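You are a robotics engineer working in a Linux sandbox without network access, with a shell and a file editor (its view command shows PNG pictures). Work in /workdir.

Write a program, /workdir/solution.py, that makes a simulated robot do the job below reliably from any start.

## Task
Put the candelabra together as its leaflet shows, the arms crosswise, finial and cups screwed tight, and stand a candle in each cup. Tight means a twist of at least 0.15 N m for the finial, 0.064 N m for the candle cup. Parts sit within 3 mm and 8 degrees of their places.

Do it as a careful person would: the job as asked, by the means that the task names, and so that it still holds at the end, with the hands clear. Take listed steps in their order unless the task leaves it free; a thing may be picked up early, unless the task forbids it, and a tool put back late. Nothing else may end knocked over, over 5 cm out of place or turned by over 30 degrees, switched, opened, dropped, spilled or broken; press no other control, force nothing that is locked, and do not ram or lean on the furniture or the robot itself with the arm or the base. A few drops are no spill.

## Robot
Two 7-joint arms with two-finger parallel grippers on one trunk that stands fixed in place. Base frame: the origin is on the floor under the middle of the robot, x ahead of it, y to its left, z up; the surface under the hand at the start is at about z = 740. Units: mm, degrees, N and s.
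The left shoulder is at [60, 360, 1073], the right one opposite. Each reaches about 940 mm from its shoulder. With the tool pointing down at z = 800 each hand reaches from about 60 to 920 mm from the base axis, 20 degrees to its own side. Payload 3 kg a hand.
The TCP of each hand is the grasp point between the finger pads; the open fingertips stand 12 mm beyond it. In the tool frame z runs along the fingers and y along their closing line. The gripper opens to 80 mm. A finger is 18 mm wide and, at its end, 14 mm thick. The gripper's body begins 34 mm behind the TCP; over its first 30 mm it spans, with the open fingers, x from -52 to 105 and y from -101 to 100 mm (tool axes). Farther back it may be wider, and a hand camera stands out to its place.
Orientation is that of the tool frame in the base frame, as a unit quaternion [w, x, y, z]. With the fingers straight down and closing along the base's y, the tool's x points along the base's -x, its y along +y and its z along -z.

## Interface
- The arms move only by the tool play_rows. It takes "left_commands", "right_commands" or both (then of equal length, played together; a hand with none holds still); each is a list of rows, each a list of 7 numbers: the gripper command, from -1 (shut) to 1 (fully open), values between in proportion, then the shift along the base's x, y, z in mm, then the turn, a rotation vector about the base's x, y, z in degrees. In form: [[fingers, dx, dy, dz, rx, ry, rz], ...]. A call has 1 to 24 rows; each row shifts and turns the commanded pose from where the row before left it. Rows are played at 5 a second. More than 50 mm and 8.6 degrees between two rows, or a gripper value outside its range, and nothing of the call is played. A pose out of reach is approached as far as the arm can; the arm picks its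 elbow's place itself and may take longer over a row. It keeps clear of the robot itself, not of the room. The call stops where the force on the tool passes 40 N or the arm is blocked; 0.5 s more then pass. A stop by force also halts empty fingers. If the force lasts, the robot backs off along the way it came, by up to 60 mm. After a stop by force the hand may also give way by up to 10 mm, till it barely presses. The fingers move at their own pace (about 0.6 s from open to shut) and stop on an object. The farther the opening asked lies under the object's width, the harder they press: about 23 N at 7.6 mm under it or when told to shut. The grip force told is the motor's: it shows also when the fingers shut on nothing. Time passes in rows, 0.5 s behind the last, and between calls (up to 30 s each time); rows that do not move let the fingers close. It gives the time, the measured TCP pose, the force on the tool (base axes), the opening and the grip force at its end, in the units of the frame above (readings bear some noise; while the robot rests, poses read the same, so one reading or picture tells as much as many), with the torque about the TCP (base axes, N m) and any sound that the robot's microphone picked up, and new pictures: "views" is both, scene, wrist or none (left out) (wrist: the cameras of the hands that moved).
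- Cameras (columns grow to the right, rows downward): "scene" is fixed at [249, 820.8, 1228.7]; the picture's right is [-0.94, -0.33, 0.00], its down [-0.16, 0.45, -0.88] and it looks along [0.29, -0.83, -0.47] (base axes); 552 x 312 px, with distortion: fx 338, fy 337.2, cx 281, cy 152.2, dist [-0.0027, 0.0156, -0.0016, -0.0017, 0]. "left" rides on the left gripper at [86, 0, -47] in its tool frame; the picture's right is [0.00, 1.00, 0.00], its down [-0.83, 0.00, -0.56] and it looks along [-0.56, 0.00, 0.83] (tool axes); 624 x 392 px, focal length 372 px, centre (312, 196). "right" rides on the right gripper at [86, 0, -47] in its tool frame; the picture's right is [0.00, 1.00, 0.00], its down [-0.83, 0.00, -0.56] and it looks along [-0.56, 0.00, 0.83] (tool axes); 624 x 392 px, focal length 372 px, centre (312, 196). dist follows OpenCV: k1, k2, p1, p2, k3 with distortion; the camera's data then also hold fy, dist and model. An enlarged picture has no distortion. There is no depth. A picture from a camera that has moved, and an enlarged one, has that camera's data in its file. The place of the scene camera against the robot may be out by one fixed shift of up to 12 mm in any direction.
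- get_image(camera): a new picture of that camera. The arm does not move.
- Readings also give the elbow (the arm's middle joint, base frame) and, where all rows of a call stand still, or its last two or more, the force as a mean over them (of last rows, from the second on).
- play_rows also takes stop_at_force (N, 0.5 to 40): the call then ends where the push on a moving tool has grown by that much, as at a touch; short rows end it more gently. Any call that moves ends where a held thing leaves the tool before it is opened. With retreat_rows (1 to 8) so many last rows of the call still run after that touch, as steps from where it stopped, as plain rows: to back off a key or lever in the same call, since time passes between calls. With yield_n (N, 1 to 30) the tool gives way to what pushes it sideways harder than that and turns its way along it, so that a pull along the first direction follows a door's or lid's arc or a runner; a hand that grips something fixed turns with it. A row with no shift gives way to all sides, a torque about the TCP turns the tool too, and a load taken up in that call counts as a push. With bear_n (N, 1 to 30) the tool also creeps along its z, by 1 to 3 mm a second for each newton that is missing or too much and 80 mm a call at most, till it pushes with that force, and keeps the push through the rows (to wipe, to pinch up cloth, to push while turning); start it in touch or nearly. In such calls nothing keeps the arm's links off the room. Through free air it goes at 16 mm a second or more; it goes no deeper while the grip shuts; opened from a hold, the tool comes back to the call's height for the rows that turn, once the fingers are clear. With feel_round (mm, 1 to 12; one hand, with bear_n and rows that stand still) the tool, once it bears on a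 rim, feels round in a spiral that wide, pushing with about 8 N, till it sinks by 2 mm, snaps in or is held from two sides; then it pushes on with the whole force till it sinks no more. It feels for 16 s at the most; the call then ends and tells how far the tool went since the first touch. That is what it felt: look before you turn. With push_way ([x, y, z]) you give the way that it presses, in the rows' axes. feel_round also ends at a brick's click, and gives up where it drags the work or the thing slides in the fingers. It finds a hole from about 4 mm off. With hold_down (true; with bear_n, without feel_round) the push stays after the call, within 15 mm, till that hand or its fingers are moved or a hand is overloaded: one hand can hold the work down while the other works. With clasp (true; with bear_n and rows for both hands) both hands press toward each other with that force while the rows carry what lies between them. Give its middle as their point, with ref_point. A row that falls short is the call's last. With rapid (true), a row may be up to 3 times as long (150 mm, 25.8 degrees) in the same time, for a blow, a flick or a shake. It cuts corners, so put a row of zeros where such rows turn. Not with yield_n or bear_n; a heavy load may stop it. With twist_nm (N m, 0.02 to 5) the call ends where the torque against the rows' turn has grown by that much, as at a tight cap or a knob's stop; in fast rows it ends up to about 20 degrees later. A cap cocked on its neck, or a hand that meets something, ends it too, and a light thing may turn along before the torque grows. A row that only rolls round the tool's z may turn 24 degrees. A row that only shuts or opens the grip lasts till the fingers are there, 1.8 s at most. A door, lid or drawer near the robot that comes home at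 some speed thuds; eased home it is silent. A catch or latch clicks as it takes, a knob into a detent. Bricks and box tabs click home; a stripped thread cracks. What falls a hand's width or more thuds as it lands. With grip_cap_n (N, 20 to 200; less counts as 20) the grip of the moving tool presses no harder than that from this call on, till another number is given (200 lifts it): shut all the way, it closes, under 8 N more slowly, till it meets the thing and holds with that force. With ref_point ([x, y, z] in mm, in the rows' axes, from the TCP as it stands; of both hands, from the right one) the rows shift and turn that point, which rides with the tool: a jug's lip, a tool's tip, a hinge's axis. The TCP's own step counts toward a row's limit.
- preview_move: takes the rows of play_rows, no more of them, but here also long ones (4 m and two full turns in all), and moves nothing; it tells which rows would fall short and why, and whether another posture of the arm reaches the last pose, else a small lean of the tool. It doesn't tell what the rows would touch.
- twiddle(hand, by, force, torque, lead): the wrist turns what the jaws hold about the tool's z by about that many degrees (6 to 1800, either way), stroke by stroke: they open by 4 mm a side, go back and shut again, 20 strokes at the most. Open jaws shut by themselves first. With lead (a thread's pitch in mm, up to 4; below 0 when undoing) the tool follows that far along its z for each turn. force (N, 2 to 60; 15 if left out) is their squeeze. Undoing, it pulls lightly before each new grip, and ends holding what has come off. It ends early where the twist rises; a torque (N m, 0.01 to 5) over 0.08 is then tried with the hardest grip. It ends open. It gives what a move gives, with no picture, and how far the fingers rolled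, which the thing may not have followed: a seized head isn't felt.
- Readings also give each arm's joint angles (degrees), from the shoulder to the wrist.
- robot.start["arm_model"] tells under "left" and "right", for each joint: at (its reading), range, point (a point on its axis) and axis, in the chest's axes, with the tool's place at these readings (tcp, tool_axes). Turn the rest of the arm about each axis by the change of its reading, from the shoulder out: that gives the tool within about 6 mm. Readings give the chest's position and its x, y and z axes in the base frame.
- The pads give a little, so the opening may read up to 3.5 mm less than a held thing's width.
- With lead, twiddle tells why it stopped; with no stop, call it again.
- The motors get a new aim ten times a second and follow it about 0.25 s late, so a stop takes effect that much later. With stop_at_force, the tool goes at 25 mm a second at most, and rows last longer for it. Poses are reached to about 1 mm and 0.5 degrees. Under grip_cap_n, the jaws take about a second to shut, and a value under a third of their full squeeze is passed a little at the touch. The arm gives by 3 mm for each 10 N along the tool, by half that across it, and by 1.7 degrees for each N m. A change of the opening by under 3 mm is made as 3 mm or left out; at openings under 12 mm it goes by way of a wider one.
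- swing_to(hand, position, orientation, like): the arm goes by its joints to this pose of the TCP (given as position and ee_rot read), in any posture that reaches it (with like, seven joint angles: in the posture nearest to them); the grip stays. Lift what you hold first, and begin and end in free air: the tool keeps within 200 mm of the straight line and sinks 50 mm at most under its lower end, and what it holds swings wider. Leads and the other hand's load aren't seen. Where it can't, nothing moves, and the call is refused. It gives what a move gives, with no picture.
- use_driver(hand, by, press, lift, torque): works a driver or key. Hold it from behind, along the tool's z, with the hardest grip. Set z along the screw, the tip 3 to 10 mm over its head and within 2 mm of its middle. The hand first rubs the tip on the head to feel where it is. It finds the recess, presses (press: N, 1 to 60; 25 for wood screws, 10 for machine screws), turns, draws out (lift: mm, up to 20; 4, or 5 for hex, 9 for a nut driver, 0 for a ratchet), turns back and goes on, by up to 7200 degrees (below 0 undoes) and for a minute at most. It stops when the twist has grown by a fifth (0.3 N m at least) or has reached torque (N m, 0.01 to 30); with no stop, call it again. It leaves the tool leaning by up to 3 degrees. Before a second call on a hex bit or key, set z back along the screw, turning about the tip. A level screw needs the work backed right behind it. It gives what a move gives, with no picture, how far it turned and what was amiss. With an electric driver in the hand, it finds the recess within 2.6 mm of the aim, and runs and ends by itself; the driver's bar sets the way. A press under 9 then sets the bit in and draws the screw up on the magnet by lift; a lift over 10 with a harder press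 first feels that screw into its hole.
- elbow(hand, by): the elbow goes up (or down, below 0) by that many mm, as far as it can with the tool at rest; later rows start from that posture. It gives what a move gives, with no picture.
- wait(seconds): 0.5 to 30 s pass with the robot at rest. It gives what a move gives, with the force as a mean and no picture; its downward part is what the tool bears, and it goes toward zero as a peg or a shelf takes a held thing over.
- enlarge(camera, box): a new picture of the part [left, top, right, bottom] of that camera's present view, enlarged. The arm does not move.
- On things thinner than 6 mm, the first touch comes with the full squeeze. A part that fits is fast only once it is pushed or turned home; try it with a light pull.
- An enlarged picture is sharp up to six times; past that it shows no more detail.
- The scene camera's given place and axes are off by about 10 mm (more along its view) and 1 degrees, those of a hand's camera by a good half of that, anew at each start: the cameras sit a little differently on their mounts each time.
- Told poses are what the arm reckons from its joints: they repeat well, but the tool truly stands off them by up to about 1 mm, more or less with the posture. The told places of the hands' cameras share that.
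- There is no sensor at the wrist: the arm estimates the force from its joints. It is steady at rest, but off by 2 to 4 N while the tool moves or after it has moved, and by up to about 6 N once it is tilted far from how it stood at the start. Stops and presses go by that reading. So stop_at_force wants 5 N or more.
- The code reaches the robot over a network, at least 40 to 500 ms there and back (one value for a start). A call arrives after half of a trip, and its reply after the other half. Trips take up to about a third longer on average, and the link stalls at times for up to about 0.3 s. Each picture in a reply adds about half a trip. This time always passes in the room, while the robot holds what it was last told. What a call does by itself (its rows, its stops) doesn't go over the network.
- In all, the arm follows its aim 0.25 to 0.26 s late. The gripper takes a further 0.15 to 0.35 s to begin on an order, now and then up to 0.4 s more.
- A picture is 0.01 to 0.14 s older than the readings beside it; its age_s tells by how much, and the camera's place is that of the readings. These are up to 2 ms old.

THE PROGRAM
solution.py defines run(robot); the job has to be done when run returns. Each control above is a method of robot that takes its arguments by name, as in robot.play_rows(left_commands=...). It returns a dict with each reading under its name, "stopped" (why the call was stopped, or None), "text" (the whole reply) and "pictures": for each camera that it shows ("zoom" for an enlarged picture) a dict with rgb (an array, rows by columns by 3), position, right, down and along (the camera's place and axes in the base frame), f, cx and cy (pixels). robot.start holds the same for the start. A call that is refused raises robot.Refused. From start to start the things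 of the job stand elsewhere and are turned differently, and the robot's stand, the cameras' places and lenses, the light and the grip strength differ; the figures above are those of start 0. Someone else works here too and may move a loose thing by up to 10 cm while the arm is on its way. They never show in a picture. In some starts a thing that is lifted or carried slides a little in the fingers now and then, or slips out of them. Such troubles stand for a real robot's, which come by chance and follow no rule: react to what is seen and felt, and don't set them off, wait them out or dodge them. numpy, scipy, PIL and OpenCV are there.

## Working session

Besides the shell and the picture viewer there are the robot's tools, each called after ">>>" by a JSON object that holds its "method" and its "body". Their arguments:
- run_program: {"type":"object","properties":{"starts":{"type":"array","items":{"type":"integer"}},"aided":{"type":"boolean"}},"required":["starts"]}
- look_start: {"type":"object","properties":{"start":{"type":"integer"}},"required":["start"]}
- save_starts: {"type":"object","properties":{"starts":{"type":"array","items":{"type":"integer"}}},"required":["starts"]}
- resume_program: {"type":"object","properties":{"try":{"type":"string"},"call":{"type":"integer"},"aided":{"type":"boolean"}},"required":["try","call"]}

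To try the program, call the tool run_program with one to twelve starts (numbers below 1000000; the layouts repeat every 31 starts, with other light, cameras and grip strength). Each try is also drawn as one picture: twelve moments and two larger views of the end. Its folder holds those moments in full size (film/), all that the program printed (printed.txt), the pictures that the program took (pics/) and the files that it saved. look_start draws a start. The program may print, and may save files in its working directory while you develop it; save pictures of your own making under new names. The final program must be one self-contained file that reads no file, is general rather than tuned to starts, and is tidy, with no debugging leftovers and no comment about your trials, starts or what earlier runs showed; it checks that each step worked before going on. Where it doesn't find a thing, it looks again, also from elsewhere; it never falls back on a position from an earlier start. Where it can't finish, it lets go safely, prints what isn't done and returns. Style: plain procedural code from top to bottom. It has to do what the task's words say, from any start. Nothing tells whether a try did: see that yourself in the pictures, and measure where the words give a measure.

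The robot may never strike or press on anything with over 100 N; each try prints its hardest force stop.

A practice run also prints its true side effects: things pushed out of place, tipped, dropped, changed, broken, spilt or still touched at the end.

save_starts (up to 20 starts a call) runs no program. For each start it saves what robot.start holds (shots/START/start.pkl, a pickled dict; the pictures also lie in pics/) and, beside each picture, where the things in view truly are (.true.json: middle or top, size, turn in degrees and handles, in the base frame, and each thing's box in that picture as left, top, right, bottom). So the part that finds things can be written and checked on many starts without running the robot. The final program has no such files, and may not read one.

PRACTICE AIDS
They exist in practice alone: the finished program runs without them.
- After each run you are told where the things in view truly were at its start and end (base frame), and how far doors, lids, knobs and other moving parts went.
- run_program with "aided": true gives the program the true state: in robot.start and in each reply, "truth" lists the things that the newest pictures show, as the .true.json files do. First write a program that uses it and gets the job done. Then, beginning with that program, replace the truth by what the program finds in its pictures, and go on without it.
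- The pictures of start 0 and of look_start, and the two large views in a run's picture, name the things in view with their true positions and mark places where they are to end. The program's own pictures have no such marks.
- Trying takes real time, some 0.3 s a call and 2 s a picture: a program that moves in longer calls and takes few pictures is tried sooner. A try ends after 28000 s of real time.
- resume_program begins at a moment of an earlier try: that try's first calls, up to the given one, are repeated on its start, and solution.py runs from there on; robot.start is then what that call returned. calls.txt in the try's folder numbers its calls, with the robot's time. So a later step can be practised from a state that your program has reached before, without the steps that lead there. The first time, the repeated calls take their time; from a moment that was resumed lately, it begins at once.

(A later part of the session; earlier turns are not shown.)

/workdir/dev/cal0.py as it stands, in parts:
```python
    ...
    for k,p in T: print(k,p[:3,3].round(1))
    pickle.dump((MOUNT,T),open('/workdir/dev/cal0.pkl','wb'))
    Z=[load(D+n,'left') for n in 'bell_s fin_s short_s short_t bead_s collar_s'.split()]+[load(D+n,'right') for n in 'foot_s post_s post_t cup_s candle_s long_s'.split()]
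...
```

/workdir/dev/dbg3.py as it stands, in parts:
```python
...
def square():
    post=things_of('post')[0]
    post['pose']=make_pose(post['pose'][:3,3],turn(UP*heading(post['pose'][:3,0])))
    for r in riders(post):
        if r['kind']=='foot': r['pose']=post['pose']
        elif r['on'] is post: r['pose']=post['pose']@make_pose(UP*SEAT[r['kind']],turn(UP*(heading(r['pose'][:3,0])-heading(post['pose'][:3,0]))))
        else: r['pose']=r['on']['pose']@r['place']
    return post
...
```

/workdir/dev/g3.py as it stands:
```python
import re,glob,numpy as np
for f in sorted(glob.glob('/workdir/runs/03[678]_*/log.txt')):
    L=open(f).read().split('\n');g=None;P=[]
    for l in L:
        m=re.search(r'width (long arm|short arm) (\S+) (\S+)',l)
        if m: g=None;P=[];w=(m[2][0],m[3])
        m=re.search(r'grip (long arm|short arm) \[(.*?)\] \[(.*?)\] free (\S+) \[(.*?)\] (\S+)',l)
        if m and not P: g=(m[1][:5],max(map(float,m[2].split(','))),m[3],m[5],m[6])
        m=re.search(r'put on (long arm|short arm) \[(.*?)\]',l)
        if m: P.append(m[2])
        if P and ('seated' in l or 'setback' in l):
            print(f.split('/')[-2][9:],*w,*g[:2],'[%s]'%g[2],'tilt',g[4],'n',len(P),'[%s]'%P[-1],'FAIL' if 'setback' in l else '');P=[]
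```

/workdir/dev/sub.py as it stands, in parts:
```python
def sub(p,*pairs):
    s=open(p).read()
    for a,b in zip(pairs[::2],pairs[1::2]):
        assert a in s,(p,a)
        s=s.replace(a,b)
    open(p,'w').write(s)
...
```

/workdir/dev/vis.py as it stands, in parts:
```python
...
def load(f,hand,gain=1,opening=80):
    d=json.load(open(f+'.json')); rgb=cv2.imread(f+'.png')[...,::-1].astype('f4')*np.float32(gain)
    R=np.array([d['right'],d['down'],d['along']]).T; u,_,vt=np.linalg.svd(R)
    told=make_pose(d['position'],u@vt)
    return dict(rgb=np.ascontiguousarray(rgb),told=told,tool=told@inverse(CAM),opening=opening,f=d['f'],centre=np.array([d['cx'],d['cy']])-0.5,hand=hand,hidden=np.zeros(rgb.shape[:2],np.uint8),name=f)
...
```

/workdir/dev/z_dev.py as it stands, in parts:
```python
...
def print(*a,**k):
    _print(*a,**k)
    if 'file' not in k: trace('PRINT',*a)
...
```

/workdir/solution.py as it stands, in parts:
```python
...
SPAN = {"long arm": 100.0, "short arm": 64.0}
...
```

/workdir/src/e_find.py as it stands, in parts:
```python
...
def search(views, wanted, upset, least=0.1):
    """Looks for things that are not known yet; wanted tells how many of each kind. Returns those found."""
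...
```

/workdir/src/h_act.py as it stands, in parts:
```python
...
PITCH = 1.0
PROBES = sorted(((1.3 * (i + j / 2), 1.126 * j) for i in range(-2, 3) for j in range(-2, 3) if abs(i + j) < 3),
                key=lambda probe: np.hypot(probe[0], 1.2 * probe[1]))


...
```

```bash
cd /workdir && cat dev/z_dev.py | head -120; cat mk.sh mkfinal.sh; python3 dev/g3.py | head -80
```

```text
# ================================================================ development only
import pickle, traceback
DEV={'j':open('joints.txt','w'),'n':0,'log':open('log.txt','w'),'k':0}
def fmt(a):
    if isinstance(a,np.ndarray) and a.shape==(4,4):
        return '<%.1f,%.1f,%.1f y%.1f t%.1f>'%(*a[:3,3],heading(a[:3,0]) if tilt(a)<45 or tilt(a)>135 else heading(a[:3,2]),tilt(a))
    if isinstance(a,np.ndarray): return str(a.round(1).tolist())
    if isinstance(a,(float,np.floating)): return '%.2f'%a
    return str(a)
def trace(*a):
    print('#%d t%.0f'%(DEV['n'],state['reply']['time_s']),*map(fmt,a),file=DEV['log'],flush=True)
def slim(): return {k:v for k,v in state.items() if k not in('robot','reply')}
def checkpoint(name):
    pickle.dump(slim(),open('cp_%d.pkl'%DEV['n'],'wb'));trace('CHECKPOINT',name);truth_line()
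def keep(name,views):
    if name=='aim':
        T=DEV.get('truth') or [];trace('   truth',*['%s%s y%d'%(t['name'][-6:],[int(v) for v in t['centre']],t['yaw']) for t in T if 'foot' in t['name'] or ('arm' in t['name'] and t['centre'][2]>790)])
    pickle.dump((slim(),[dict(v,rgb=v['rgb'].astype('f2')) for v in views]),open('%s_%d.pkl'%(name,DEV['n']),'wb'))
def truth_line(r=60):
    T=DEV.get('truth')
    if T and things_of('post'):
        p=things_of('post')[0]['pose'][:2,3]
        trace('  truth',*['%s%s y%d t%d z%s'%(t['name'][-6:],[int(v) for v in t['centre'][:2]],t['yaw'],t['tilt'],t['foot_top_z'][0]) for t in T if np.hypot(*(t['centre'][:2]-p))<110 and (t['foot_top_z'][0]>745 or 'foot' in t['name'])])
class Spy:
    def __init__(s,r): s.r=r;s.start=r.start;s.Refused=r.Refused
    def __getattr__(s,name):
        def f(**k):
            if state['reply']['time_s']>DEV.get('cap',4500): raise RuntimeError('dev time cap')
            r=getattr(s.r,name)(**k);DEV['n']+=1
            if name not in('get_image','wait'):
                for h in HANDS:
                    if k.get('hand')==h or h+'_commands' in k:
                        w,x,y,z=r[h+'_ee_rot'];P=make_pose(r[h+'_position'],Rotation.from_quat([x,y,z,w]).as_matrix())
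                        _print(DEV['n'],name[:5],h[0],'%.0f'%r['time_s'],fmt(P[:3,3]),fmt(tool_angles(h,P)),'e',np.round(r[h+'_elbow']).astype(int).tolist(),'j',np.round(r[h+'_joint angles']).astype(int).tolist(),'F',r[h+'_ft_force'],r[h+'_ft_torque'][2],'w',r[h+'_grip_width'],file=DEV['j'],flush=True)
            if r.get('truth'):
                DEV['truth']=r['truth']
                if name=='get_image': DEV['seen']=(DEV.get('seen',[])+[r['truth']])[-3:]
            extra=[l for l in r['text'].split('\n') if l and not l.startswith(('left_','right_','chest','time_s','left joints','right joints','stops so'))]
            if extra and name in('play_rows','wait','swing_to') : trace('   reply',[l[:260] for l in extra])
            return r
        return f
_print=print
def print(*a,**k):
    _print(*a,**k)
    if 'file' not in k: trace('PRINT',*a)
_run=run
def resume(robot,path,n):
    state.update(awkward=[],mirages=[]);state.update(pickle.load(open(path,'rb')));state.update(robot=Spy(robot),reply=robot.start);DEV['n']=n
def run(robot):
    try: experiment(robot) if 'experiment' in globals() else _run(Spy(robot))
    except Exception: traceback.print_exc()
#!/bin/bash
# mk.sh [experiment file]: development build
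cd /workdir; cat src/[a-y]_*.py dev/z_dev.py $1 > solution.py; python3 -m py_compile solution.py
#!/bin/bash
# final build: the sources without the development hooks
cd /workdir
cat src/[a-y]_*.py | grep -vE '^\s*(trace|keep|checkpoint)\(|^\s*state\["top"\] = ' > solution.py
python3 -m py_compile solution.py && grep -nE 'trace\(|keep\(|checkpoint|DEV|truth|open\(|pickle' solution.py
100 l 24.80 long  1.0 [-0.2, 0.0, 0.2] tilt 0.26 n 3 [1.3, 0.0] 
100 l 24.80 short 0.99 [0.1, -0.0, -0.0] tilt 1.06 n 1 [0.0, 0.0] 
101 l 24.70 long  1.0 [-0.0, 0.0, 0.1] tilt 0.66 n 2 [-1.3, 0.0] 
101 l 24.70 short 1.0 [0.1, 0.0, 0.1] tilt 0.25 n 3 [1.3, 0.0] 
102 l 24.70 long  0.87 [-0.4, -0.0, 1.2] tilt 0.28 n 1 [0.0, 0.0] 
102 l 24.70 short 1.0 [0.0, 0.0, 0.2] tilt 0.44 n 3 [1.3, 0.0] 
103 l 24.90 long  1.0 [-2.9, 0.0, 0.8] tilt 0.67 n 1 [0.0, 0.0] 
103 l 24.90 short 0.97 [-0.5, 0.0, -0.2] tilt 0.61 n 1 [0.0, 0.0] 
104 l 24.80 long  1.0 [-0.7, 0.0, 0.9] tilt 1.02 n 1 [0.0, 0.0] 
104 l 24.80 short 1.0 [0.0, 0.0, 0.0] tilt 0.40 n 3 [1.3, 0.0] 
105 l 24.90 long  1.0 [-0.5, -0.0, 1.4] tilt 0.31 n 1 [0.0, 0.0] 
105 r 24.90 short 1.0 [0.1, -0.0, 0.1] tilt 0.40 n 10 [2.0, 1.1] 
106 l 24.90 long  0.99 [-0.7, 0.0, 0.7] tilt 0.24 n 1 [0.0, 0.0] 
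106 l 24.90 short 0.98 [-0.1, 0.0, -0.1] tilt 0.85 n 1 [0.0, 0.0] 
107 l 24.80 long  1.0 [0.1, 0.0, -0.0] tilt 0.63 n 19 [1.3, -2.3] FAIL
107 l 24.80 long  1.0 [-0.9, -0.0, 1.1] tilt 0.28 n 1 [0.0, 0.0] 
107 l 24.80 short 1.0 [0.1, 0.0, 0.0] tilt 0.85 n 3 [1.3, 0.0] 
108 l 24.80 long  1.0 [-0.0, 0.0, 0.1] tilt 0.30 n 5 [-0.6, -1.1] 
108 l 24.80 short 0.95 [-0.1, 0.0, 0.1] tilt 0.79 n 1 [0.0, 0.0] 
109 l 24.80 long  0.98 [-0.8, -0.0, 0.8] tilt 0.78 n 1 [0.0, 0.0] 
109 l 24.80 short 0.95 [-0.2, -0.0, -0.1] tilt 1.20 n 1 [0.0, 0.0] 
110 l 24.90 long  1.0 [-1.1, -0.1, 1.1] tilt 0.71 n 1 [0.0, 0.0] 
110 l 24.80 short 1.0 [0.1, -0.0, 0.2] tilt 0.57 n 3 [1.3, 0.0] 
111 l 25.00 long  0.98 [0.3, -0.0, -0.1] tilt 1.59 n 3 [1.3, 0.0] 
111 l 25.00 short 0.99 [0.6, 0.0, -0.1] tilt 0.66 n 1 [0.0, 0.0] 
112 l 24.80 long  0.86 [-0.9, -0.0, 1.1] tilt 0.43 n 1 [0.0, 0.0] 
112 l 24.80 short 0.96 [-0.0, -0.0, 0.1] tilt 0.83 n 3 [1.3, 0.0] 
113 l 24.70 long  1.0 [-0.4, 0.1, 0.9] tilt 0.40 n 1 [0.0, 0.0] 
113 l 24.70 short 0.99 [-0.3, -0.0, 0.4] tilt 0.69 n 1 [0.0, 0.0] 
114 l 25.00 long  1.0 [-0.9, 0.0, 0.8] tilt 0.63 n 1 [0.0, 0.0] 
114 l 25.00 short 1.0 [-0.2, -0.0, 0.3] tilt 0.57 n 1 [0.0, 0.0] 
115 l 24.80 long  1.0 [-1.2, 0.0, 1.5] tilt 0.90 n 1 [0.0, 0.0] 
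116 l 25.00 long  0.96 [-1.1, -0.0, 1.0] tilt 1.19 n 1 [0.0, 0.0] 
116 l 24.80 short 1.0 [0.1, 0.0, 0.0] tilt 0.75 n 3 [1.3, 0.0] 
117 l 24.90 long  1.0 [-0.5, -0.0, 0.6] tilt 0.95 n 1 [0.0, 0.0] 
117 l 24.90 short 0.95 [0.2, -0.0, -0.4] tilt 0.99 n 1 [0.0, 0.0] 
118 l 24.90 long  1.0 [0.0, 0.0, -0.1] tilt 0.31 n 7 [0.6, -1.1] 
118 l 24.90 short 0.98 [-0.3, 0.1, 0.1] tilt 0.95 n 1 [0.0, 0.0] 
119 l 24.80 long  1.0 [-0.6, -0.0, -3.8] tilt 1.70 n 1 [0.0, 0.0] 
119 l 24.80 short 0.93 [-0.2, -0.1, 0.2] tilt 1.00 n 1 [0.0, 0.0] 
120 l 24.80 long  0.98 [-0.0, 0.1, 0.4] tilt 0.68 n 1 [0.0, 0.0] 
120 r 24.80 short 0.96 [0.5, -0.0, -0.3] tilt 0.72 n 1 [0.0, 0.0] 
121 l 24.80 long  1.0 [0.0, -0.0, -0.1] tilt 0.46 n 4 [-0.6, 1.1] 
121 l 24.80 short 0.99 [0.1, -0.0, 0.4] tilt 0.59 n 1 [0.0, 0.0] 
122 l 25.00 long  0.9 [-0.0, -0.0, -0.0] tilt 0.67 n 5 [-0.6, -1.1] 
122 l 25.00 short 1.0 [-0.9, -0.1, 0.7] tilt 0.61 n 1 [0.0, 0.0] 
123 l 24.80 long  1.0 [-1.8, 0.0, 1.0] tilt 0.62 n 1 [0.0, 0.0] 
123 l 24.80 short 0.95 [0.1, -0.0, 0.1] tilt 0.80 n 3 [1.3, 0.0] 
115 l 24.80 long  1.0 [-0.9, -0.0, 1.7] tilt 0.88 n 1 [0.0, 0.0] 
115 l 24.80 short 1.0 [0.1, -0.0, 0.1] tilt 0.76 n 7 [0.6, -1.1] 
124 l 25.00 long  1.0 [-0.8, 0.0, 0.7] tilt 1.20 n 1 [0.0, 0.0] 
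124 l 24.70 short 1.0 [0.1, 0.0, -0.0] tilt 0.31 n 6 [0.6, 1.1] FAIL
125 l 25.10 long  1.0 [-0.0, 0.0, 0.1] tilt 0.21 n 7 [0.6, -1.1] 
125 l 25.10 short 0.98 [-0.3, 0.0, 0.2] tilt 0.21 n 1 [0.0, 0.0] 
126 l 24.90 long  1.0 [0.1, 0.0, 1.6] tilt 0.81 n 1 [0.0, 0.0] 
126 l 24.80 short 1.0 [-0.0, 0.0, 0.1] tilt 0.20 n 1 [0.0, 0.0] 
127 l 24.90 long  1.0 [0.1, 0.0, 0.0] tilt 0.85 n 3 [1.3, 0.0] 
127 l 24.80 short 1.0 [0.1, 0.0, 0.0] tilt 0.65 n 5 [-0.6, -1.1] 
128 r 25.00 long  0.88 [-0.8, 0.0, 1.2] tilt 0.13 n 1 [0.0, 0.0] 
128 l 25.00 short 1.0 [-0.3, -0.1, 0.4] tilt 0.57 n 1 [0.0, 0.0] 
129 l 24.90 long  1.0 [0.5, -0.1, -0.4] tilt 0.28 n 1 [0.0, 0.0] 
129 l 24.90 short 0.96 [0.6, -0.0, -1.0] tilt 0.70 n 1 [0.0, 0.0] 
130 l 24.80 long  1.0 [-0.7, -0.0, 1.6] tilt 1.30 n 1 [0.0, 0.0] 
130 l 24.80 short 1.0 [0.1, -0.0, -4.4] tilt 0.54 n 1 [0.0, 0.0] 
146 l 24.80 long  1.0 [0.3, 0.1, -0.2] tilt 0.31 n 1 [0.0, 0.0] 
146 l 24.80 short 0.94 [0.6, 0.0, -1.5] tilt 1.03 n 1 [0.0, 0.0] 
154 l 24.90 long  1.0 [-0.9, -0.0, 1.4] tilt 0.74 n 1 [0.0, 0.0] 
154 l 24.90 short 0.98 [0.0, 0.0, 0.5] tilt 0.58 n 1 [0.0, 0.0] 
177 l 24.90 long  1.0 [0.0, 0.0, -0.0] tilt 0.12 n 3 [1.3, 0.0] 
177 l 24.90 short 0.98 [-0.2, 0.0, -0.3] tilt 0.48 n 1 [0.0, 0.0] 
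208 l 24.80 long  1.0 [-0.0, 0.0, 0.0] tilt 0.98 n 4 [-0.6, 1.1] 
208 l 24.80 short 1.0 [0.1, 0.0, 0.0] tilt 0.52 n 3 [1.3, 0.0] 
```

```bash
cd /workdir && grep -n "trace\|keep(" src/[f-i]_*.py | cut -c1-220; for s in 036_start100 036_start107 036_start108; do echo == $s; grep -n -A22 "width long arm" runs/$s/log.txt | cut -c1-220 | head -34; done
```

```text
src/g_track.py:48:    trace("   fit", thing["kind"], best[1] or state["top"], "none" if best[0] is None else best[0][:3, 3] - thing["pose"][:3, 3], best[0])
src/g_track.py:91:    trace("   grip", thing["kind"], [round(s[1], 2) for s in slid], pose[:3, 3] - start[:3, 3], "free", better, turned[:3, 3] - start[:3, 3], tilt(turned))
src/g_track.py:108:    trace("   wick", top, ridge)
src/g_track.py:182:    trace("surveyed", missing())
src/g_track.py:190:    trace("   found", *[item for thing in found for item in (thing["kind"], thing["pose"])], missing())
src/g_track.py:203:            trace("   gone", thing["kind"], thing["pose"])
src/h_act.py:45:    trace("width", kind, hand, felt, reading(hand, "gripper_force"), tool_angles(hand, tool))
src/h_act.py:80:    trace("set down", thing["kind"], left)
src/h_act.py:94:        trace("drag", thing["kind"], hand, grasp, step)
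src/h_act.py:116:        trace("shift", thing["kind"], hand, thing["pose"], pose)
src/h_act.py:202:    keep("aim", views)
src/h_act.py:234:        trace("put on", kind, np.array(probe), "left", left, "above seat", lowest + left, reading(hand, "ft_force"))
src/h_act.py:256:        trace("   snug", angle, reading(hand, "ft_torque")[2] - idle, reading(hand, "ft_force"), reading(hand, "grip_width"))
src/h_act.py:270:    trace("screw", kind, hand, highest, lowest)
src/h_act.py:281:            trace("   twiddle", turned, reply["stopped"], tool_angles(hand, measured(hand)))
src/h_act.py:312:        keep("seat", views)
src/h_act.py:319:        trace("seated", thing["kind"], rise)
src/i_job.py:67:        trace("site", site)
== 036_start100
63:#210 t352 width long arm left 4.90 28.80 [-0.2, -0.2, -0.0]
64-#215 t362 elbow -9.40 -9.30 9.34
65-#218 t365 elbow -9.30 -9.30 9.34
66-#221 t369    found long arm <920.2,279.4,740.0 y154.5 t0.0> 0.60 {'long arm': 1}
67-#221 t369 drag long arm left <830.0,322.5,768.5 y180.0 t180.0> [0.0, 35.0, 0.0]
68-#223 t374 elbow -13.00 -0.80 0.80
69-#225 t375    fit long arm 0.97 [0.1, -0.5, 0.0] <920.3,279.0,740.0 y154.5 t0.0>
70:#230 t384 width long arm left 4.70 29.30 [-0.0, 0.1, 0.2]
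71-#239 t398    found long arm <914.7,304.2,740.0 y147.9 t0.0> 0.61 {'long arm': 1}
72-#239 t398 drag long arm left <830.0,357.3,768.5 y180.0 t180.0> [-17.5, 30.3, 0.0]
73-#242 t404    fit long arm 0.98 [0.3, 0.4, 0.0] <915.1,304.5,740.0 y148.0 t0.0>
74:#247 t412 width long arm left 4.70 28.40 [-0.0, -0.1, -0.2]
75-#252 t422 elbow -10.60 -10.60 10.60
76-#255 t425 elbow -10.60 -10.60 10.60
77-#258 t429    found long arm <889.9,324.9,740.0 y140.6 t0.0> 0.67 {'long arm': 1}
78-#258 t429 shift long arm left <889.9,324.9,740.0 y140.6 t0.0> <720.0,420.0,740.0 y140.6 t0.0>
79-#261 t435    fit long arm 0.99 [0.3, 0.0, 0.0] <890.2,325.0,740.0 y140.6 t0.0>
80:#266 t445 width long arm left 24.80 28.50 [-39.3, 14.9, -0.0]
81-#270 t451    grip long arm [0.92, 0.95, 0.95, 0.95, 0.6] [-0.5, -0.0, -6.0] free 0.96 [-0.5, 0.1, -6.1] 0.29
82-#273 t455    reply ["stopped in row 11 (left hand): the force on the tool changed by as much as was asked; the commanded pose now lies on the row's line, as far along as the tool got"]
83-#273 t458 set down long arm 0.20
84-#277 t464 elbow -9.80 0.40 0.40
85-#279 t465    fit long arm 0.99 [0.4, 0.2, 0.0] <721.9,421.1,740.0 y140.6 t0.0>
86:#284 t475 width long arm left 24.80 29.00 [-39.6, 0.0, -0.1]
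87-#292 t486    grip long arm [1.0, 1.0, 1.0, 0.77, 0.33] [-0.6, -0.0, 1.2] free 1.00 [-0.9, 0.1, 1.5] 0.48
88-#292 t486    truth
89-#292 t486    fit post 0.90 [-0.1, -0.6, -0.0] <550.3,-0.6,740.0 y3.8 t0.0>
90-#297 t492    reply ["stopped in row 19 (left hand): the force on the tool changed by as much as was asked; the commanded pose now lies on the row's line, as far along as the tool got"]
91-#299 t498    grip long arm [1.0, 1.0, 1.0, 0.2, 0.18] [-0.2, 0.0, 0.2] free 1.00 [-0.2, 0.2, 0.2] 0.26
92-#299 t498 put on long arm [0.0, 0.0] left 30.01 above seat 74.80 [-1.0, 1.0, -0.2]
93-#304 t503    reply ["stopped in row 4 (left hand): the force on the tool changed by as much as was asked; the commanded pose now lies on the row's line, as far along as the tool got"]
94-#304 t504 put on long arm [-1.3, 0.0] left 30.38 above seat 75.17 [-0.5, 0.7, -0.2]
95-#307 t511 put on long arm [1.3, 0.0] left 0.28 above seat 45.07 [1.0, 0.1, -0.5]
96-#312 t516    fit post 0.94 [-0.2, 0.1, -0.0] <550.1,-0.4,740.0 y3.8 t0.0>
== 036_start107
54:#174 t280 width long arm left 24.80 25.40 [-84.9, -0.1, -0.2]
55-#182 t291    grip long arm [1.0, 1.0, 1.0, 1.0, 0.25] [-1.0, -0.0, 1.4] free 1.00 [-1.7, -0.2, 2.2] 0.76
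56-#182 t291    truth
57-#182 t291    fit post 0.86 [-0.6, 0.6, 0.0] <485.5,-19.0,740.0 y-16.5 t0.0>
58-#188 t297    reply ["stopped in row 18 (left hand): the force on the tool changed by as much as was asked; the commanded pose now lies on the row's line, as far along as the tool got"]
59-#190 t303    grip long arm [1.0, 1.0, 1.0, 1.0, 0.36] [0.1, 0.0, -0.0] free 1.00 [-0.5, -0.0, 0.8] 0.63
60-#190 t303 put on long arm [0.0, 0.0] left 29.35 above seat 73.60 [-1.7, -1.8, 0.3]
61-#195 t307    reply ["stopped in row 4 (left hand): the force on the tool changed by as much as was asked; the commanded pose now lies on the row's line, as far along as the tool got"]
62-#195 t309 put on long arm [-1.3, 0.0] left 30.36 above seat 74.61 [-2.0, -1.2, -1.1]
63-#200 t313    reply ["stopped in row 5 (left hand): the force on the tool changed by as much as was asked; the commanded pose now lies on the row's line, as far along as the tool got"]
64-#200 t315 put on long arm [1.3, 0.0] left 29.56 above seat 73.81 [0.5, -1.9, -1.9]
65-#205 t320    reply ["stopped in row 5 (left hand): the force on the tool changed by as much as was asked; the commanded pose now lies on the row's line, as far along as the tool got"]
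66-#205 t321 put on long arm [-0.6, 1.1] left 30.56 above seat 74.81 [-2.2, -0.1, 0.2]
67-#210 t326    reply ["stopped in row 5 (left hand): the force on the tool changed by as much as was asked; the commanded pose now lies on the row's line, as far along as the tool got"]
68-#210 t327 put on long arm [-0.6, -1.1] left 31.36 above seat 75.61 [-1.9, -0.3, 0.8]
69-#215 t332    reply ["stopped in row 5 (left hand): the force on the tool changed by as much as was asked; the commanded pose now lies on the row's line, as far along as the tool got"]
70-#215 t334 put on long arm [0.6, 1.1] left 30.86 above seat 75.11 [-1.4, -1.3, -0.6]
71-#220 t338    reply ["stopped in row 5 (left hand): the force on the tool changed by as much as was asked; the commanded pose now lies on the row's line, as far along as the tool got"]
72-#222 t341    grip long arm [1.0, 1.0, 1.0, 1.0, 0.18] [-0.0, 0.0, 0.1] free 1.00 [-0.9, 0.0, 1.2] 0.96
73-#222 t341 put on long arm [0.6, -1.1] left 30.50 above seat 74.61 [-1.4, 0.1, -0.6]
74-#227 t346    reply ["stopped in row 5 (left hand): the force on the tool changed by as much as was asked; the commanded pose now lies on the row's line, as far along as the tool got"]
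75-#227 t347 put on long arm [-2.0, 1.1] left 30.40 above seat 74.51 [-2.1, 1.1, -0.3]
76-#232 t352    reply ["stopped in row 5 (left hand): the force on the tool changed by as much as was asked; the commanded pose now lies on the row's line, as far along as the tool got"]
--
106:#306 t451 width long arm left 24.80 25.20 [-40.0, -0.2, -0.1]
107-#313 t460    grip long arm [1.0, 1.0, 1.0, 1.0, 0.28] [-0.9, -0.0, 1.1] free 1.00 [-1.6, -0.0, 1.9] 0.28
108-#313 t460    truth
109-#313 t460    fit post 0.89 [0.2, 0.1, 0.0] <485.7,-18.9,740.0 y-16.5 t0.0>
110-#319 t473 put on long arm [0.0, 0.0] left 0.45 above seat 45.50 [-1.5, -1.3, -0.5]
111-#324 t478    fit post 0.86 [-0.0, -0.0, 0.0] <485.7,-18.9,740.0 y-16.5 t0.0>
112-#324 t478    fit long arm 0.93 [0.0, -0.3, 0.8] <485.7,-19.2,796.8 y-16.4 t0.0>
113-#324 t478 seated long arm 0.80
114-#324 t478 CHECKPOINT long arm
115-#326 t482 elbow -10.10 -10.10 10.10
== 036_start108
61:#199 t309 width long arm left 24.80 40.40 [-160.9, 0.3, -0.1]
62-#202 t315 elbow 13.90 0.60 0.61
63-#207 t319    grip long arm [0.98, 0.98, 0.98, 0.27, 0.25] [-0.6, -0.0, 1.0] free 0.98 [-0.6, -0.3, 1.0] 0.44
64-#207 t319    truth
65-#207 t319    fit post 0.81 [-1.1, 1.0, 0.0] <609.1,-28.2,740.0 y2.7 t0.0>
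66-#213 t325    reply ["stopped in row 18 (left hand): the force on the tool changed by as much as was asked; the commanded pose now lies on the row's line, as far along as the tool got"]
67-#215 t331    grip long arm [1.0, 1.0, 1.0, 0.35, 0.16] [-0.0, 0.0, 0.1] free 1.00 [-0.1, -0.1, 0.1] 0.30
68-#215 t331 put on long arm [0.0, 0.0] left 29.53 above seat 73.70 [-3.1, -0.8, -0.6]
69-#220 t335    reply ["stopped in row 4 (left hand): the force on the tool changed by as much as was asked; the commanded pose now lies on the row's line, as far along as the tool got"]
70-#220 t337 put on long arm [-1.3, 0.0] left 31.18 above seat 75.36 [-0.4, -2.2, -1.1]
71-#225 t341    reply ["stopped in row 6 (left hand): the force on the tool changed by as much as was asked; the commanded pose now lies on the row's line, as far along as the tool got"]
72-#225 t343 put on long arm [1.3, 0.0] left 29.88 above seat 74.06 [-2.0, -0.2, -1.3]
73-#230 t347    reply ["stopped in row 5 (left hand): the force on the tool changed by as much as was asked; the commanded pose now lies on the row's line, as far along as the tool got"]
74-#230 t349 put on long arm [-0.6, 1.1] left 30.28 above seat 74.46 [-0.7, -1.3, -1.6]
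75-#235 t357 put on long arm [-0.6, -1.1] left 0.38 above seat 44.56 [0.2, -3.1, -3.1]
76-#240 t362    fit post 0.96 [0.3, 0.3, 0.0] <609.4,-27.9,740.0 y2.7 t0.0>
77-#240 t362    fit long arm 0.97 [-0.1, 0.4, 0.4] <609.3,-27.5,796.4 y2.5 t0.0>
78-#240 t362 seated long arm 0.36
79-#240 t362 CHECKPOINT long arm
80-#243 t366    fit bead 0.88 [0.4, 0.4, 0.0] <407.7,50.5,740.0 y0.0 t0.0>
81-#248 t375 width bead left 37.10 39.70 [-180.2, -0.0, 0.0]
82-#255 t384    grip bead [1.0, 1.0, 0.05, 0.15, 0.17] [-0.0, -0.1, 0.6] free 1.00 [-1.9, -0.2, 2.2] 0.85
83-#255 t384    truth
```

```bash
cd /workdir && ls runs/036_start107 | head -30; sed -n 76,106p runs/036_start107/log.txt | grep -v reply | cut -c1-170; grep -n "site\|fit post" runs/036_start107/log.txt | head -20 | cut -c1-150; cat runs/039_start139/printed.txt | head -20; cat runs/039_start140/printed.txt | head
```

```text
aim_150.pkl
aim_182.pkl
aim_313.pkl
aim_364.pkl
aim_398.pkl
aim_435.pkl
aim_500.pkl
aim_562.pkl
aim_620.pkl
aim_681.pkl
aim_737.pkl
aim_793.pkl
aim_825.pkl
aim_854.pkl
aim_888.pkl
calls.txt
cp_135.pkl
cp_162.pkl
cp_324.pkl
cp_376.pkl
cp_419.pkl
cp_446.pkl
cp_505.pkl
cp_537.pkl
cp_569.pkl
cp_600.pkl
cp_625.pkl
cp_656.pkl
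cp_688.pkl
cp_716.pkl
#232 t353 put on long arm [-2.0, -1.1] left 31.30 above seat 75.41 [-1.8, 0.7, -0.7]
#237 t359 put on long arm [2.0, 1.1] left 30.80 above seat 74.91 [-2.0, 1.3, 0.7]
#240 t363 put on long arm [2.0, -1.1] left 31.10 above seat 75.21 [-1.2, 0.0, 0.2]
#245 t369 put on long arm [-2.6, 0.0] left 30.80 above seat 74.91 [-1.5, -0.1, 0.5]
#252 t376    grip long arm [1.0, 1.0, 1.0, 1.0, 0.31] [-0.1, 0.0, 0.2] free 1.00 [-0.3, 0.2, 0.4] 0.89
#252 t376 put on long arm [2.6, 0.0] left 31.29 above seat 75.21 [-1.8, -0.6, -0.2]
#257 t383 put on long arm [0.0, 2.3] left 30.99 above seat 74.91 [-0.9, -1.2, -1.5]
#262 t389 put on long arm [0.0, -2.3] left 31.49 above seat 75.41 [-2.3, -1.5, -2.2]
#265 t393 put on long arm [-1.3, 2.3] left 31.19 above seat 75.11 [-1.7, -0.3, -0.4]
#270 t399 put on long arm [-1.3, -2.3] left 31.59 above seat 75.51 [-1.6, 1.2, -1.6]
#274 t404 put on long arm [1.3, 2.3] left 31.19 above seat 75.11 [-0.8, 1.2, -0.5]
#280 t410    grip long arm [1.0, 1.0, 1.0, 1.0, 0.36] [-0.1, -0.0, 0.2] free 1.00 [-0.7, -0.0, 1.0] 0.16
#280 t410 put on long arm [1.3, -2.3] left 31.02 above seat 74.71 [-0.6, 1.2, -1.3]
#282 t414 PRINT setback: the long arm does not go on
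#289 t423    found {}
#293 t429    grip long arm [1.0, 1.0, 1.0, 1.0, 0.24] [0.1, 0.0, -0.2] free 1.00 [0.1, 0.1, -0.2] 0.27
#296 t436 set down long arm 1.10
#301 t441    fit long arm 0.95 [0.6, -0.5, 0.0] <381.6,-181.1,740.0 y140.0 t0.0>
#306 t451 width long arm left 24.80 25.20 [-40.0, -0.2, -0.1]
13:#65 t86    fit post 0.98 [-0.4, 0.1, 0.0] <486.0,-19.2,740.0 y-9.0 t0.0>
15:#65 t86 site <486.0,-19.2,740.0 y-9.0 t0.0>
32:#110 t179    fit post 0.92 [0.1, -0.1, 0.0] <486.1,-19.3,740.0 y-12.8 t0.0>
40:#135 t214    fit post 0.77 [0.1, -0.5, -0.0] <486.3,-19.7,740.0 y-17.1 t0.0>
41:#135 t214 CHECKPOINT site
46:#150 t237    fit post 0.88 [0.5, -0.1, -0.0] <486.3,-19.3,740.0 y-16.5 t0.0>
48:#162 t258    fit post 0.85 [-0.3, -0.2, 0.0] <486.1,-19.5,740.0 y-16.5 t0.0>
57:#182 t291    fit post 0.86 [-0.6, 0.6, 0.0] <485.5,-19.0,740.0 y-16.5 t0.0>
109:#313 t460    fit post 0.89 [0.2, 0.1, 0.0] <485.7,-18.9,740.0 y-16.5 t0.0>
111:#324 t478    fit post 0.86 [-0.0, -0.0, 0.0] <485.7,-18.9,740.0 y-16.5 t0.0>
127:#364 t544    fit post 0.88 [-0.3, -0.8, 0.0] <485.3,-19.7,740.0 y-16.5 t0.0>
129:#364 t544    fit post 0.88 [0.0, 0.0, 0.0] <485.3,-19.7,740.0 y-16.5 t0.0>
131:#376 t564    fit post 0.90 [-0.0, -0.1, 0.0] <485.3,-19.8,740.0 y-16.5 t0.0>
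133:#376 t564    fit post 0.90 [-0.0, 0.0, 0.0] <485.3,-19.8,740.0 y-16.5 t0.0>
143:#398 t598    fit post 0.90 [1.0, 0.5, 0.0] <486.3,-19.2,740.0 y-16.5 t0.0>
145:#398 t598    fit post 0.92 [0.0, -0.0, 0.0] <486.3,-19.3,740.0 y-16.5 t0.0>
153:#419 t628    fit post 0.99 [-0.1, 0.2, 0.0] <486.3,-19.1,740.0 y-16.5 t0.0>
155:#419 t628    fit post 0.99 [-0.0, 0.0, 0.0] <486.3,-19.0,740.0 y-16.5 t0.0>
164:#435 t652    fit post 0.86 [-0.2, 0.1, 0.0] <486.1,-18.9,740.0 y-16.5 t0.0>
167:#435 t652    fit post 0.86 [0.0, -0.0, 0.0] <486.1,-18.9,740.0 y-16.5 t0.0>
setback: the long arm does not go on
the candelabra is complete
setback: the long arm does not go on
the candelabra is complete
```

```bash
cd /workdir && for s in 038_start124 037_start124; do [ -d runs/$s ] && grep -v reply runs/$s/log.txt | grep -A22 "width short arm" | cut -c1-170 | head -60; done; ls runs/039_start139
```

```text
#257 t388 width short arm left 24.70 28.20 [48.7, -0.0, 0.0]
#261 t394 elbow 8.20 1.20 1.50
#263 t397 elbow 10.40 0.60 0.70
#268 t403 elbow 11.00 1.50 1.50
#270 t405    grip short arm [1.0, 1.0, 1.0, 0.81, 0.32] [0.3, 0.1, -6.1] free 1.00 [0.3, 0.4, -5.7] 0.76
#270 t405    truth
#270 t405    fit long arm 0.92 [0.0, 0.0, 0.0] <489.6,-122.1,796.0 y1.9 t0.0>
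#270 t405    fit post 0.92 [0.2, -0.3, 0.0] <489.8,-122.5,740.0 y2.0 t0.0>
#270 t405    fit long arm 1.00 [0.0, 0.0, 0.0] <489.8,-122.5,796.0 y1.9 t0.0>
#270 t405    fit post 0.92 [0.0, -0.0, 0.0] <489.8,-122.5,740.0 y2.0 t0.0>
#278 t416    grip short arm [1.0, 1.0, 1.0, 0.15, 0.06] [0.1, 0.0, -0.0] free 1.00 [0.1, 0.1, 0.1] 0.31
#278 t416 put on short arm [0.0, 0.0] left 24.69 above seat 23.70 [-0.4, -0.2, -2.3]
#283 t422 put on short arm [-1.3, 0.0] left 24.59 above seat 23.60 [1.2, 0.1, -1.2]
#288 t429 put on short arm [1.3, 0.0] left 17.39 above seat 16.40 [1.1, -1.1, -3.1]
#293 t436 put on short arm [-0.6, 1.1] left 5.69 above seat 4.70 [-3.6, -0.1, -3.7]
#298 t442 put on short arm [-0.6, -1.1] left 5.09 above seat 4.10 [-1.0, -1.7, -2.4]
#303 t448 put on short arm [0.6, 1.1] left 2.99 above seat 2.00 [-0.9, -1.6, -3.5]
#308 t453    fit post 0.15 none None
#308 t453    fit post 0.34 none None
#308 t453 PRINT setback: the foot is not where it was
#316 t466    fit post 0.75 [0.0, 0.0, 0.0] <489.8,-122.5,740.0 y3.7 t0.0>
#316 t466    found {}
#319 t476 elbow -21.50 -0.40 0.47
calls.txt
film
film.png
pics
printed.txt
solution.py
```

```bash
cd /workdir && cat > dev/g4.py <<'E'
import re,glob,os,json
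for f in sorted(glob.glob('/workdir/runs/03[678]_*/log.txt')):
    L=open(f).read().split('\n');s=int(f.split('/')[-2][9:])
    moved=any('shift post' in l for l in L);ys=[];n=0;fail=0
    for l in L:
        m=re.search(r'fit post \S+ \[.*?\] <.* y(\S+) t',l)
        if m and not n: ys.append(float(m[1]))
        if 'put on long arm' in l: n+=1
        if 'seated long arm' in l: break
    t=None
    for j in glob.glob(f'/workdir/shots/{s}/**/*.true.json',recursive=True):
        d=json.load(open(j));d=d if isinstance(d,list) else d.get('things',d)
        for x in d:
            if 'foot' in x['name']: t=x['yaw']
    print(s,'moved' if moved else 'here',ys,'probes',n,'true',t, '' if t is None or moved else 'err %.1f'%((ys[-1]-t+45)%90-45))
E
python3 dev/g4.py; ls shots | tr '\n' ' '
```

```text
100 moved [16.0, 8.2, -2.3, 2.4, 3.8, 3.8, 3.8] probes 3 true None 
101 moved [6.7, 8.5, -3.0, 3.5, 0.6, 0.6, 0.6] probes 2 true None 
102 moved [-14.3, -18.0, -2.6, -1.1, -0.1, -0.1, -0.1] probes 1 true None 
103 here [-23.8, -21.9, -25.2, -25.1, -25.1, -25.1] probes 1 true None 
104 moved [2.8, 3.1, -1.8, -1.9, -0.1, -0.1, -0.1] probes 1 true None 
105 moved [9.4, 12.2, 0.9, -0.2, 0.5, 0.5, 0.5] probes 1 true None 
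106 moved [15.7, 15.5, -1.2, 0.7, 0.6, 0.6, 0.6] probes 1 true None 
107 here [-9.0, -12.8, -17.1, -16.5, -16.5, -16.5] probes 20 true None 
108 moved [-0.5, -5.6, -1.7, 3.1, 2.7, 2.7, 2.7] probes 5 true None 
109 moved [7.2, 7.3, -1.9, 1.3, -0.8, 0.4, 1.1, 1.1, 1.1] probes 1 true None 
110 moved [34.2, 37.0, -2.8, 2.5, 2.5, 2.5, 2.5] probes 1 true None 
111 moved [-74.1, -75.6, -2.3, -0.1, 1.1, 1.1, 1.1] probes 3 true None 
112 moved [1.7, -0.2, -4.2, 0.5, 0.3, 0.3, 0.3] probes 1 true None 
113 moved [-21.7, -19.2, -2.5, 3.7, 0.4, 0.4, 0.4] probes 1 true None 
114 moved [-23.6, -22.2, -1.6, 1.2, 1.1, 1.1, 1.1] probes 1 true None 
115 moved [15.9, 11.5, -2.8, 1.4, -1.7, 1.8, 1.7, 1.7, 1.7] probes 1 true None 
116 moved [-7.8, -12.6, -1.7, 3.7, 0.6, 0.6, 0.6] probes 1 true None 
117 moved [-8.7, -8.2, 2.6, 1.0, -2.0, 1.3, 1.7, 1.7, 1.7] probes 1 true None 
118 moved [-10.5, -14.3, 0.3, 0.9, 1.4, 1.4, 1.4] probes 7 true None 
119 moved [8.7, -2.3, -5.1, -4.0, 2.3, 2.2, 2.2, 2.2] probes 1 true None 
120 moved [15.9, 10.5, 0.1, 2.5, 2.4, 2.4, 2.4] probes 1 true None 
121 moved [-11.2, -13.5, -2.7, -0.2, 0.6, 0.6, 0.6] probes 4 true None 
122 moved [55.1, 54.7, 85.4, 92.9, -2.6, 2.8, 3.3, 3.3, 3.3] probes 5 true None 
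123 moved [6.0, 12.0, -2.0, 0.8, -0.3, -0.9, 0.0, 0.0, 0.0] probes 1 true None 
115 moved [15.9, 13.3, -0.8, 4.8, 1.2, 2.1, 1.6, 1.6, 1.6] probes 1 true None 
124 moved [42.1, 39.8, 0.5, 6.5, 2.0, 2.0, 2.0] probes 1 true None 
125 moved [8.3, 6.6, -2.5, 7.8, 3.2, 3.2, 3.2] probes 7 true None 
126 moved [6.7, 1.5, -0.7, 8.1, -0.6, -0.6, -0.6] probes 1 true None 
127 moved [8.3, 12.8, 0.3, 1.3, 0.4, 0.4, 0.4] probes 3 true None 
128 moved [9.5, 11.2, -3.1, 3.1, 3.3, 3.3, 3.3] probes 1 true None 
129 moved [-35.0, -30.3, -31.8, -3.2, 0.7, 0.1, 0.1, 0.1] probes 1 true None 
130 moved [21.4, 16.5, -6.4, -3.4, 2.7, 2.3, 2.3, 2.3] probes 1 true None 
146 moved [14.9, 12.5, 0.7, -1.6, 0.1, 0.1, 0.1] probes 1 true None 
154 moved [23.6, 22.6, -3.0, -1.6, -2.6, 3.0, 2.5, 2.5, 2.5] probes 1 true None 
177 moved [20.2, 14.4, -1.6, 1.4, 1.7, 1.7, 1.7] probes 3 true None 
208 moved [19.0, 12.4, 0.7, -1.8, -0.1, -0.1, -0.1] probes 4 true None 
0 1 10 11 12 13 14 15 16 17 18 19 2 20 21 22 23 24 25 26 27 28 29 3 30 31 32 33 4 5 6 62 7 8 9 
```

```bash
cd /workdir && cp -r src src_old6 && cp solution.py solution_039.py && cat > /tmp/e.py <<'E'
import sys;sys.path.insert(0,'/workdir/dev')
from sub import sub
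p='/workdir/src/h_act.py'
sub(p,'''PROBES = sorted(((1.3 * (i + j / 2), 1.126 * j) for i in range(-2, 3) for j in range(-2, 3) if abs(i + j) < 3),
                key=lambda probe: np.hypot(probe[0], 1.2 * probe[1]))
''','''

def probes(kind):
    """Where to feel for the way in, as (x, y, turn) from the aim, the likeliest first. An arm's hole is square."""
    spots = [(1.3 * (i + j / 2), 1.126 * j) for i in range(-2, 3) for j in range(-2, 3) if abs(i + j) < 3]
    tries = [(x, y, spin) for x, y in spots for spin in ((0, -4, 4, -8, 8) if kind in SPAN else (0,))
             if not spin or np.hypot(x, y) < 2]
    return sorted(tries, key=lambda probe: np.linalg.norm(np.multiply(probe, [1, 1.2, 0.3])))
''')
E
cat dev/sub.py; grep -n "def put_on" -A36 src/h_act.py; ls dev | tr '\n' ' '
```

```text
def sub(p,*pairs):
    s=open(p).read()
    for a,b in zip(pairs[::2],pairs[1::2]):
        assert a in s,(p,a)
        s=s.replace(a,b)
    open(p,'w').write(s)
def cut(p,a,b,new):
    s=open(p).read();i=s.index(a);j=s.index(b,i) if b else len(s)
    open(p,'w').write(s[:i]+new+s[j:])
212:def put_on(hand, thing, base, offset):
213-    """Lowers the held thing over its post or stud, or into its cup, feeling for the way in."""
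214-    kind = thing["kind"]
215-    entry = HEIGHT[base["kind"]] - offset[2, 3]
216-    seated = aim_at(hand, thing, base, offset, entry)
217-    travel(hand, shifted(seated, UP * (entry + 22)))
218-    thing.update(pose=base["pose"] @ offset, on=base, place=offset, fixed=True)
219-    lowest, enough = (THREAD[kind][0] - 1 if kind in THREAD else -1.0), 3.0
220-    if base["kind"] == "post":
221-        lowest = max(lowest, base["pose"][2, 3] + HEIGHT["post"] - 31 - seated[2, 3])
222-    if kind == "candle":
223-        enough = entry - 6
224-    above = entry + 16
225-    glide(hand, shifted(seated, UP * above))
226-    for count, probe in enumerate(PROBES):
227-        settle(hand, shifted(seated, seated[:3, :2] @ probe + UP * above))
228-        left = feel(hand, UP * (lowest - above), 1.2 if kind in ("cup", "candle") else 2.0, 6)
229-        if left > enough and count % 6 == 0:
230-            depth = thing["grip"][2, 3]
231-            confirm_grip(look(hand), thing)
232-            left -= thing["grip"][2, 3] - depth
233-            lowest += thing["grip"][2, 3] - depth
234-        trace("put on", kind, np.array(probe), "left", left, "above seat", lowest + left, reading(hand, "ft_force"))
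235-        if left <= enough:
236-            return
237-        above = measured(hand)[2, 3] - seated[2, 3] + 4
238-        glide(hand, shifted(state["aim"][hand], UP * 4), 5)
239-    feel(hand, UP * (entry + 22 - above), 5)
240-    thing.update(on=None, fixed=False)
241-    raise Setback(f"the {kind} does not go on")
242-
243-
244-def feel_tight(hand, kind, yaw):
245-    """Grips a part hard and turns it on by small steps. Tells whether it has resisted with enough twist."""
246-    _, _, twist, push = THREAD[kind]
247-    point = state["aim"][hand][:3, 3]
248-    glide(hand, make_pose(point, tool_axes(yaw + 4)))
a.txt aimv.py b.txt cal0.pkl cal0.py dbg1.py dbg2.py dbg3.py dbg4.py e1.py e10.py e11.py e12.py e13.py e14.py e15.py e16.py e17.py e2.py e3.py e4.py e5.py e6.py e7.py e8.py e9.py ff.py ff2.py g1.py g2.py g3.py g4.py heldv.py hv.py jl.sh last.py lf.sh lg.sh lib0.py mont.py p1.py p2.py p3.py p4.py p5.py pv.py rooms.pkl rooms2.pkl runviews.py shapecal.py sub.py t1.py t10.py t11.py t12.py t13.py t14.py t15.py t16.py t17.py t18.py t19.py t2.py t20.py t3.py t4.py t5.py t6.py t7.py t8.py t9.py vis.py wr.py wr2.npy wr2.py x_collar.py x_touch.py z_dev.py 
```

>>> {"method": "save_starts", "body": {"starts": [107,139,140]}}

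```text
shots/107: start.pkl, pics/000_scene.true.json, pics/000_right.true.json, pics/000_left.true.json
shots/139: start.pkl, pics/000_scene.true.json, pics/000_right.true.json, pics/000_left.true.json
shots/140: start.pkl, pics/000_scene.true.json, pics/000_right.true.json, pics/000_left.true.json
```

```bash
cd /workdir && python3 dev/g4.py | grep "^107"; python3 - <<'E'
import json
for s in (107,139,140):
    d=json.load(open(f'/workdir/shots/{s}/pics/000_scene.true.json'));d=d if isinstance(d,list) else d.get('things',d)
    print(s,[(x['name'],x['centre'],x['yaw']) for x in d if 'foot' in x['name']])
E
cat dev/e17.py | head -30
```

```text
107 here [-9.0, -12.8, -17.1, -16.5, -16.5, -16.5] probes 20 true 75.0 err -1.5
107 [('candelabra foot', [486.0, -19.0, 813.0], 75.0)]
139 [('candelabra foot', [658.0, -87.0, 813.0], -5.0)]
140 [('candelabra foot', [667.0, -65.0, 813.0], -79.0)]
def boot(robot):
    state.clear()
    state.update(robot=Spy(robot), reply=robot.start, model=robot.start["arm_model"], things=[], held={}, gain={}, doubt=9.0,
                 mount={}, failed=[], awkward=[], mirages=[], opening={hand: 80 for hand in HANDS})
    state["aim"] = {hand: measured(hand) for hand in HANDS}
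    for hand in HANDS: make_view(hand, robot.start["pictures"][hand])
def true_near(kind,spot,n=2):
    T=[t for L in DEV['seen'][-n:] for t in L if kind.split()[0] in t['name'] and ('cup' in t['name'])==(kind=='cup') and 'abra' not in t['name']]
    T=[t for t in T if t['tilt']>3] or T
    t=min(T,key=lambda t:np.hypot(*(t['centre'][:2]-spot[:2])),default=None)
    return t and (t['centre'],'y',t['yaw'],'tilt',t['tilt'],t['foot_top_z'])
def right_it(kind):
    site=things_of('post')[0]['pose']
    for _ in range(6):
        if kind in missing(): raise Setback('not found')
        T=[t for t in things_of(kind) if tilt(t['pose'])>20 or (kind=='candle' and t.get('toppled') and not t.get('checked'))]
        if not T: return
        up=tilt(T[0]['pose'])<20
        if not shift(T[0],site): make_room(T[0],site)
        elif up: T[0]['checked']=True
def experiment(robot):
    DEV['cap']=2500;boot(robot);survey();rng=np.random.default_rng(int(abs(robot.start['left_position'][0]*100)))
    for kind in ["bell cover","cup","bead","cup","bell cover","cup","collar","cup","bell cover","cup","cup"]:
        try:
            C=[(t,g[0]) for t in things_of(kind) if tilt(t['pose'])<20 for g in [good_grasps(t,(0,))] if g]
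            if not C: continue
            thing,(hand,grasp,opening)=C[rng.integers(len(C))]
            pick(hand,thing,grasp,opening)
            spot=state['aim'][hand][:3,3];h=rng.uniform(25,70);lean=rng.uniform(15 if kind=='bell cover' else 5,25)*(0.3 if kind in SPAN else 1)
            glide(hand,make_pose(spot+UP*h,tool_axes(tool_yaw(state['aim'][hand]),lean*rng.choice([-1,1]))))
```

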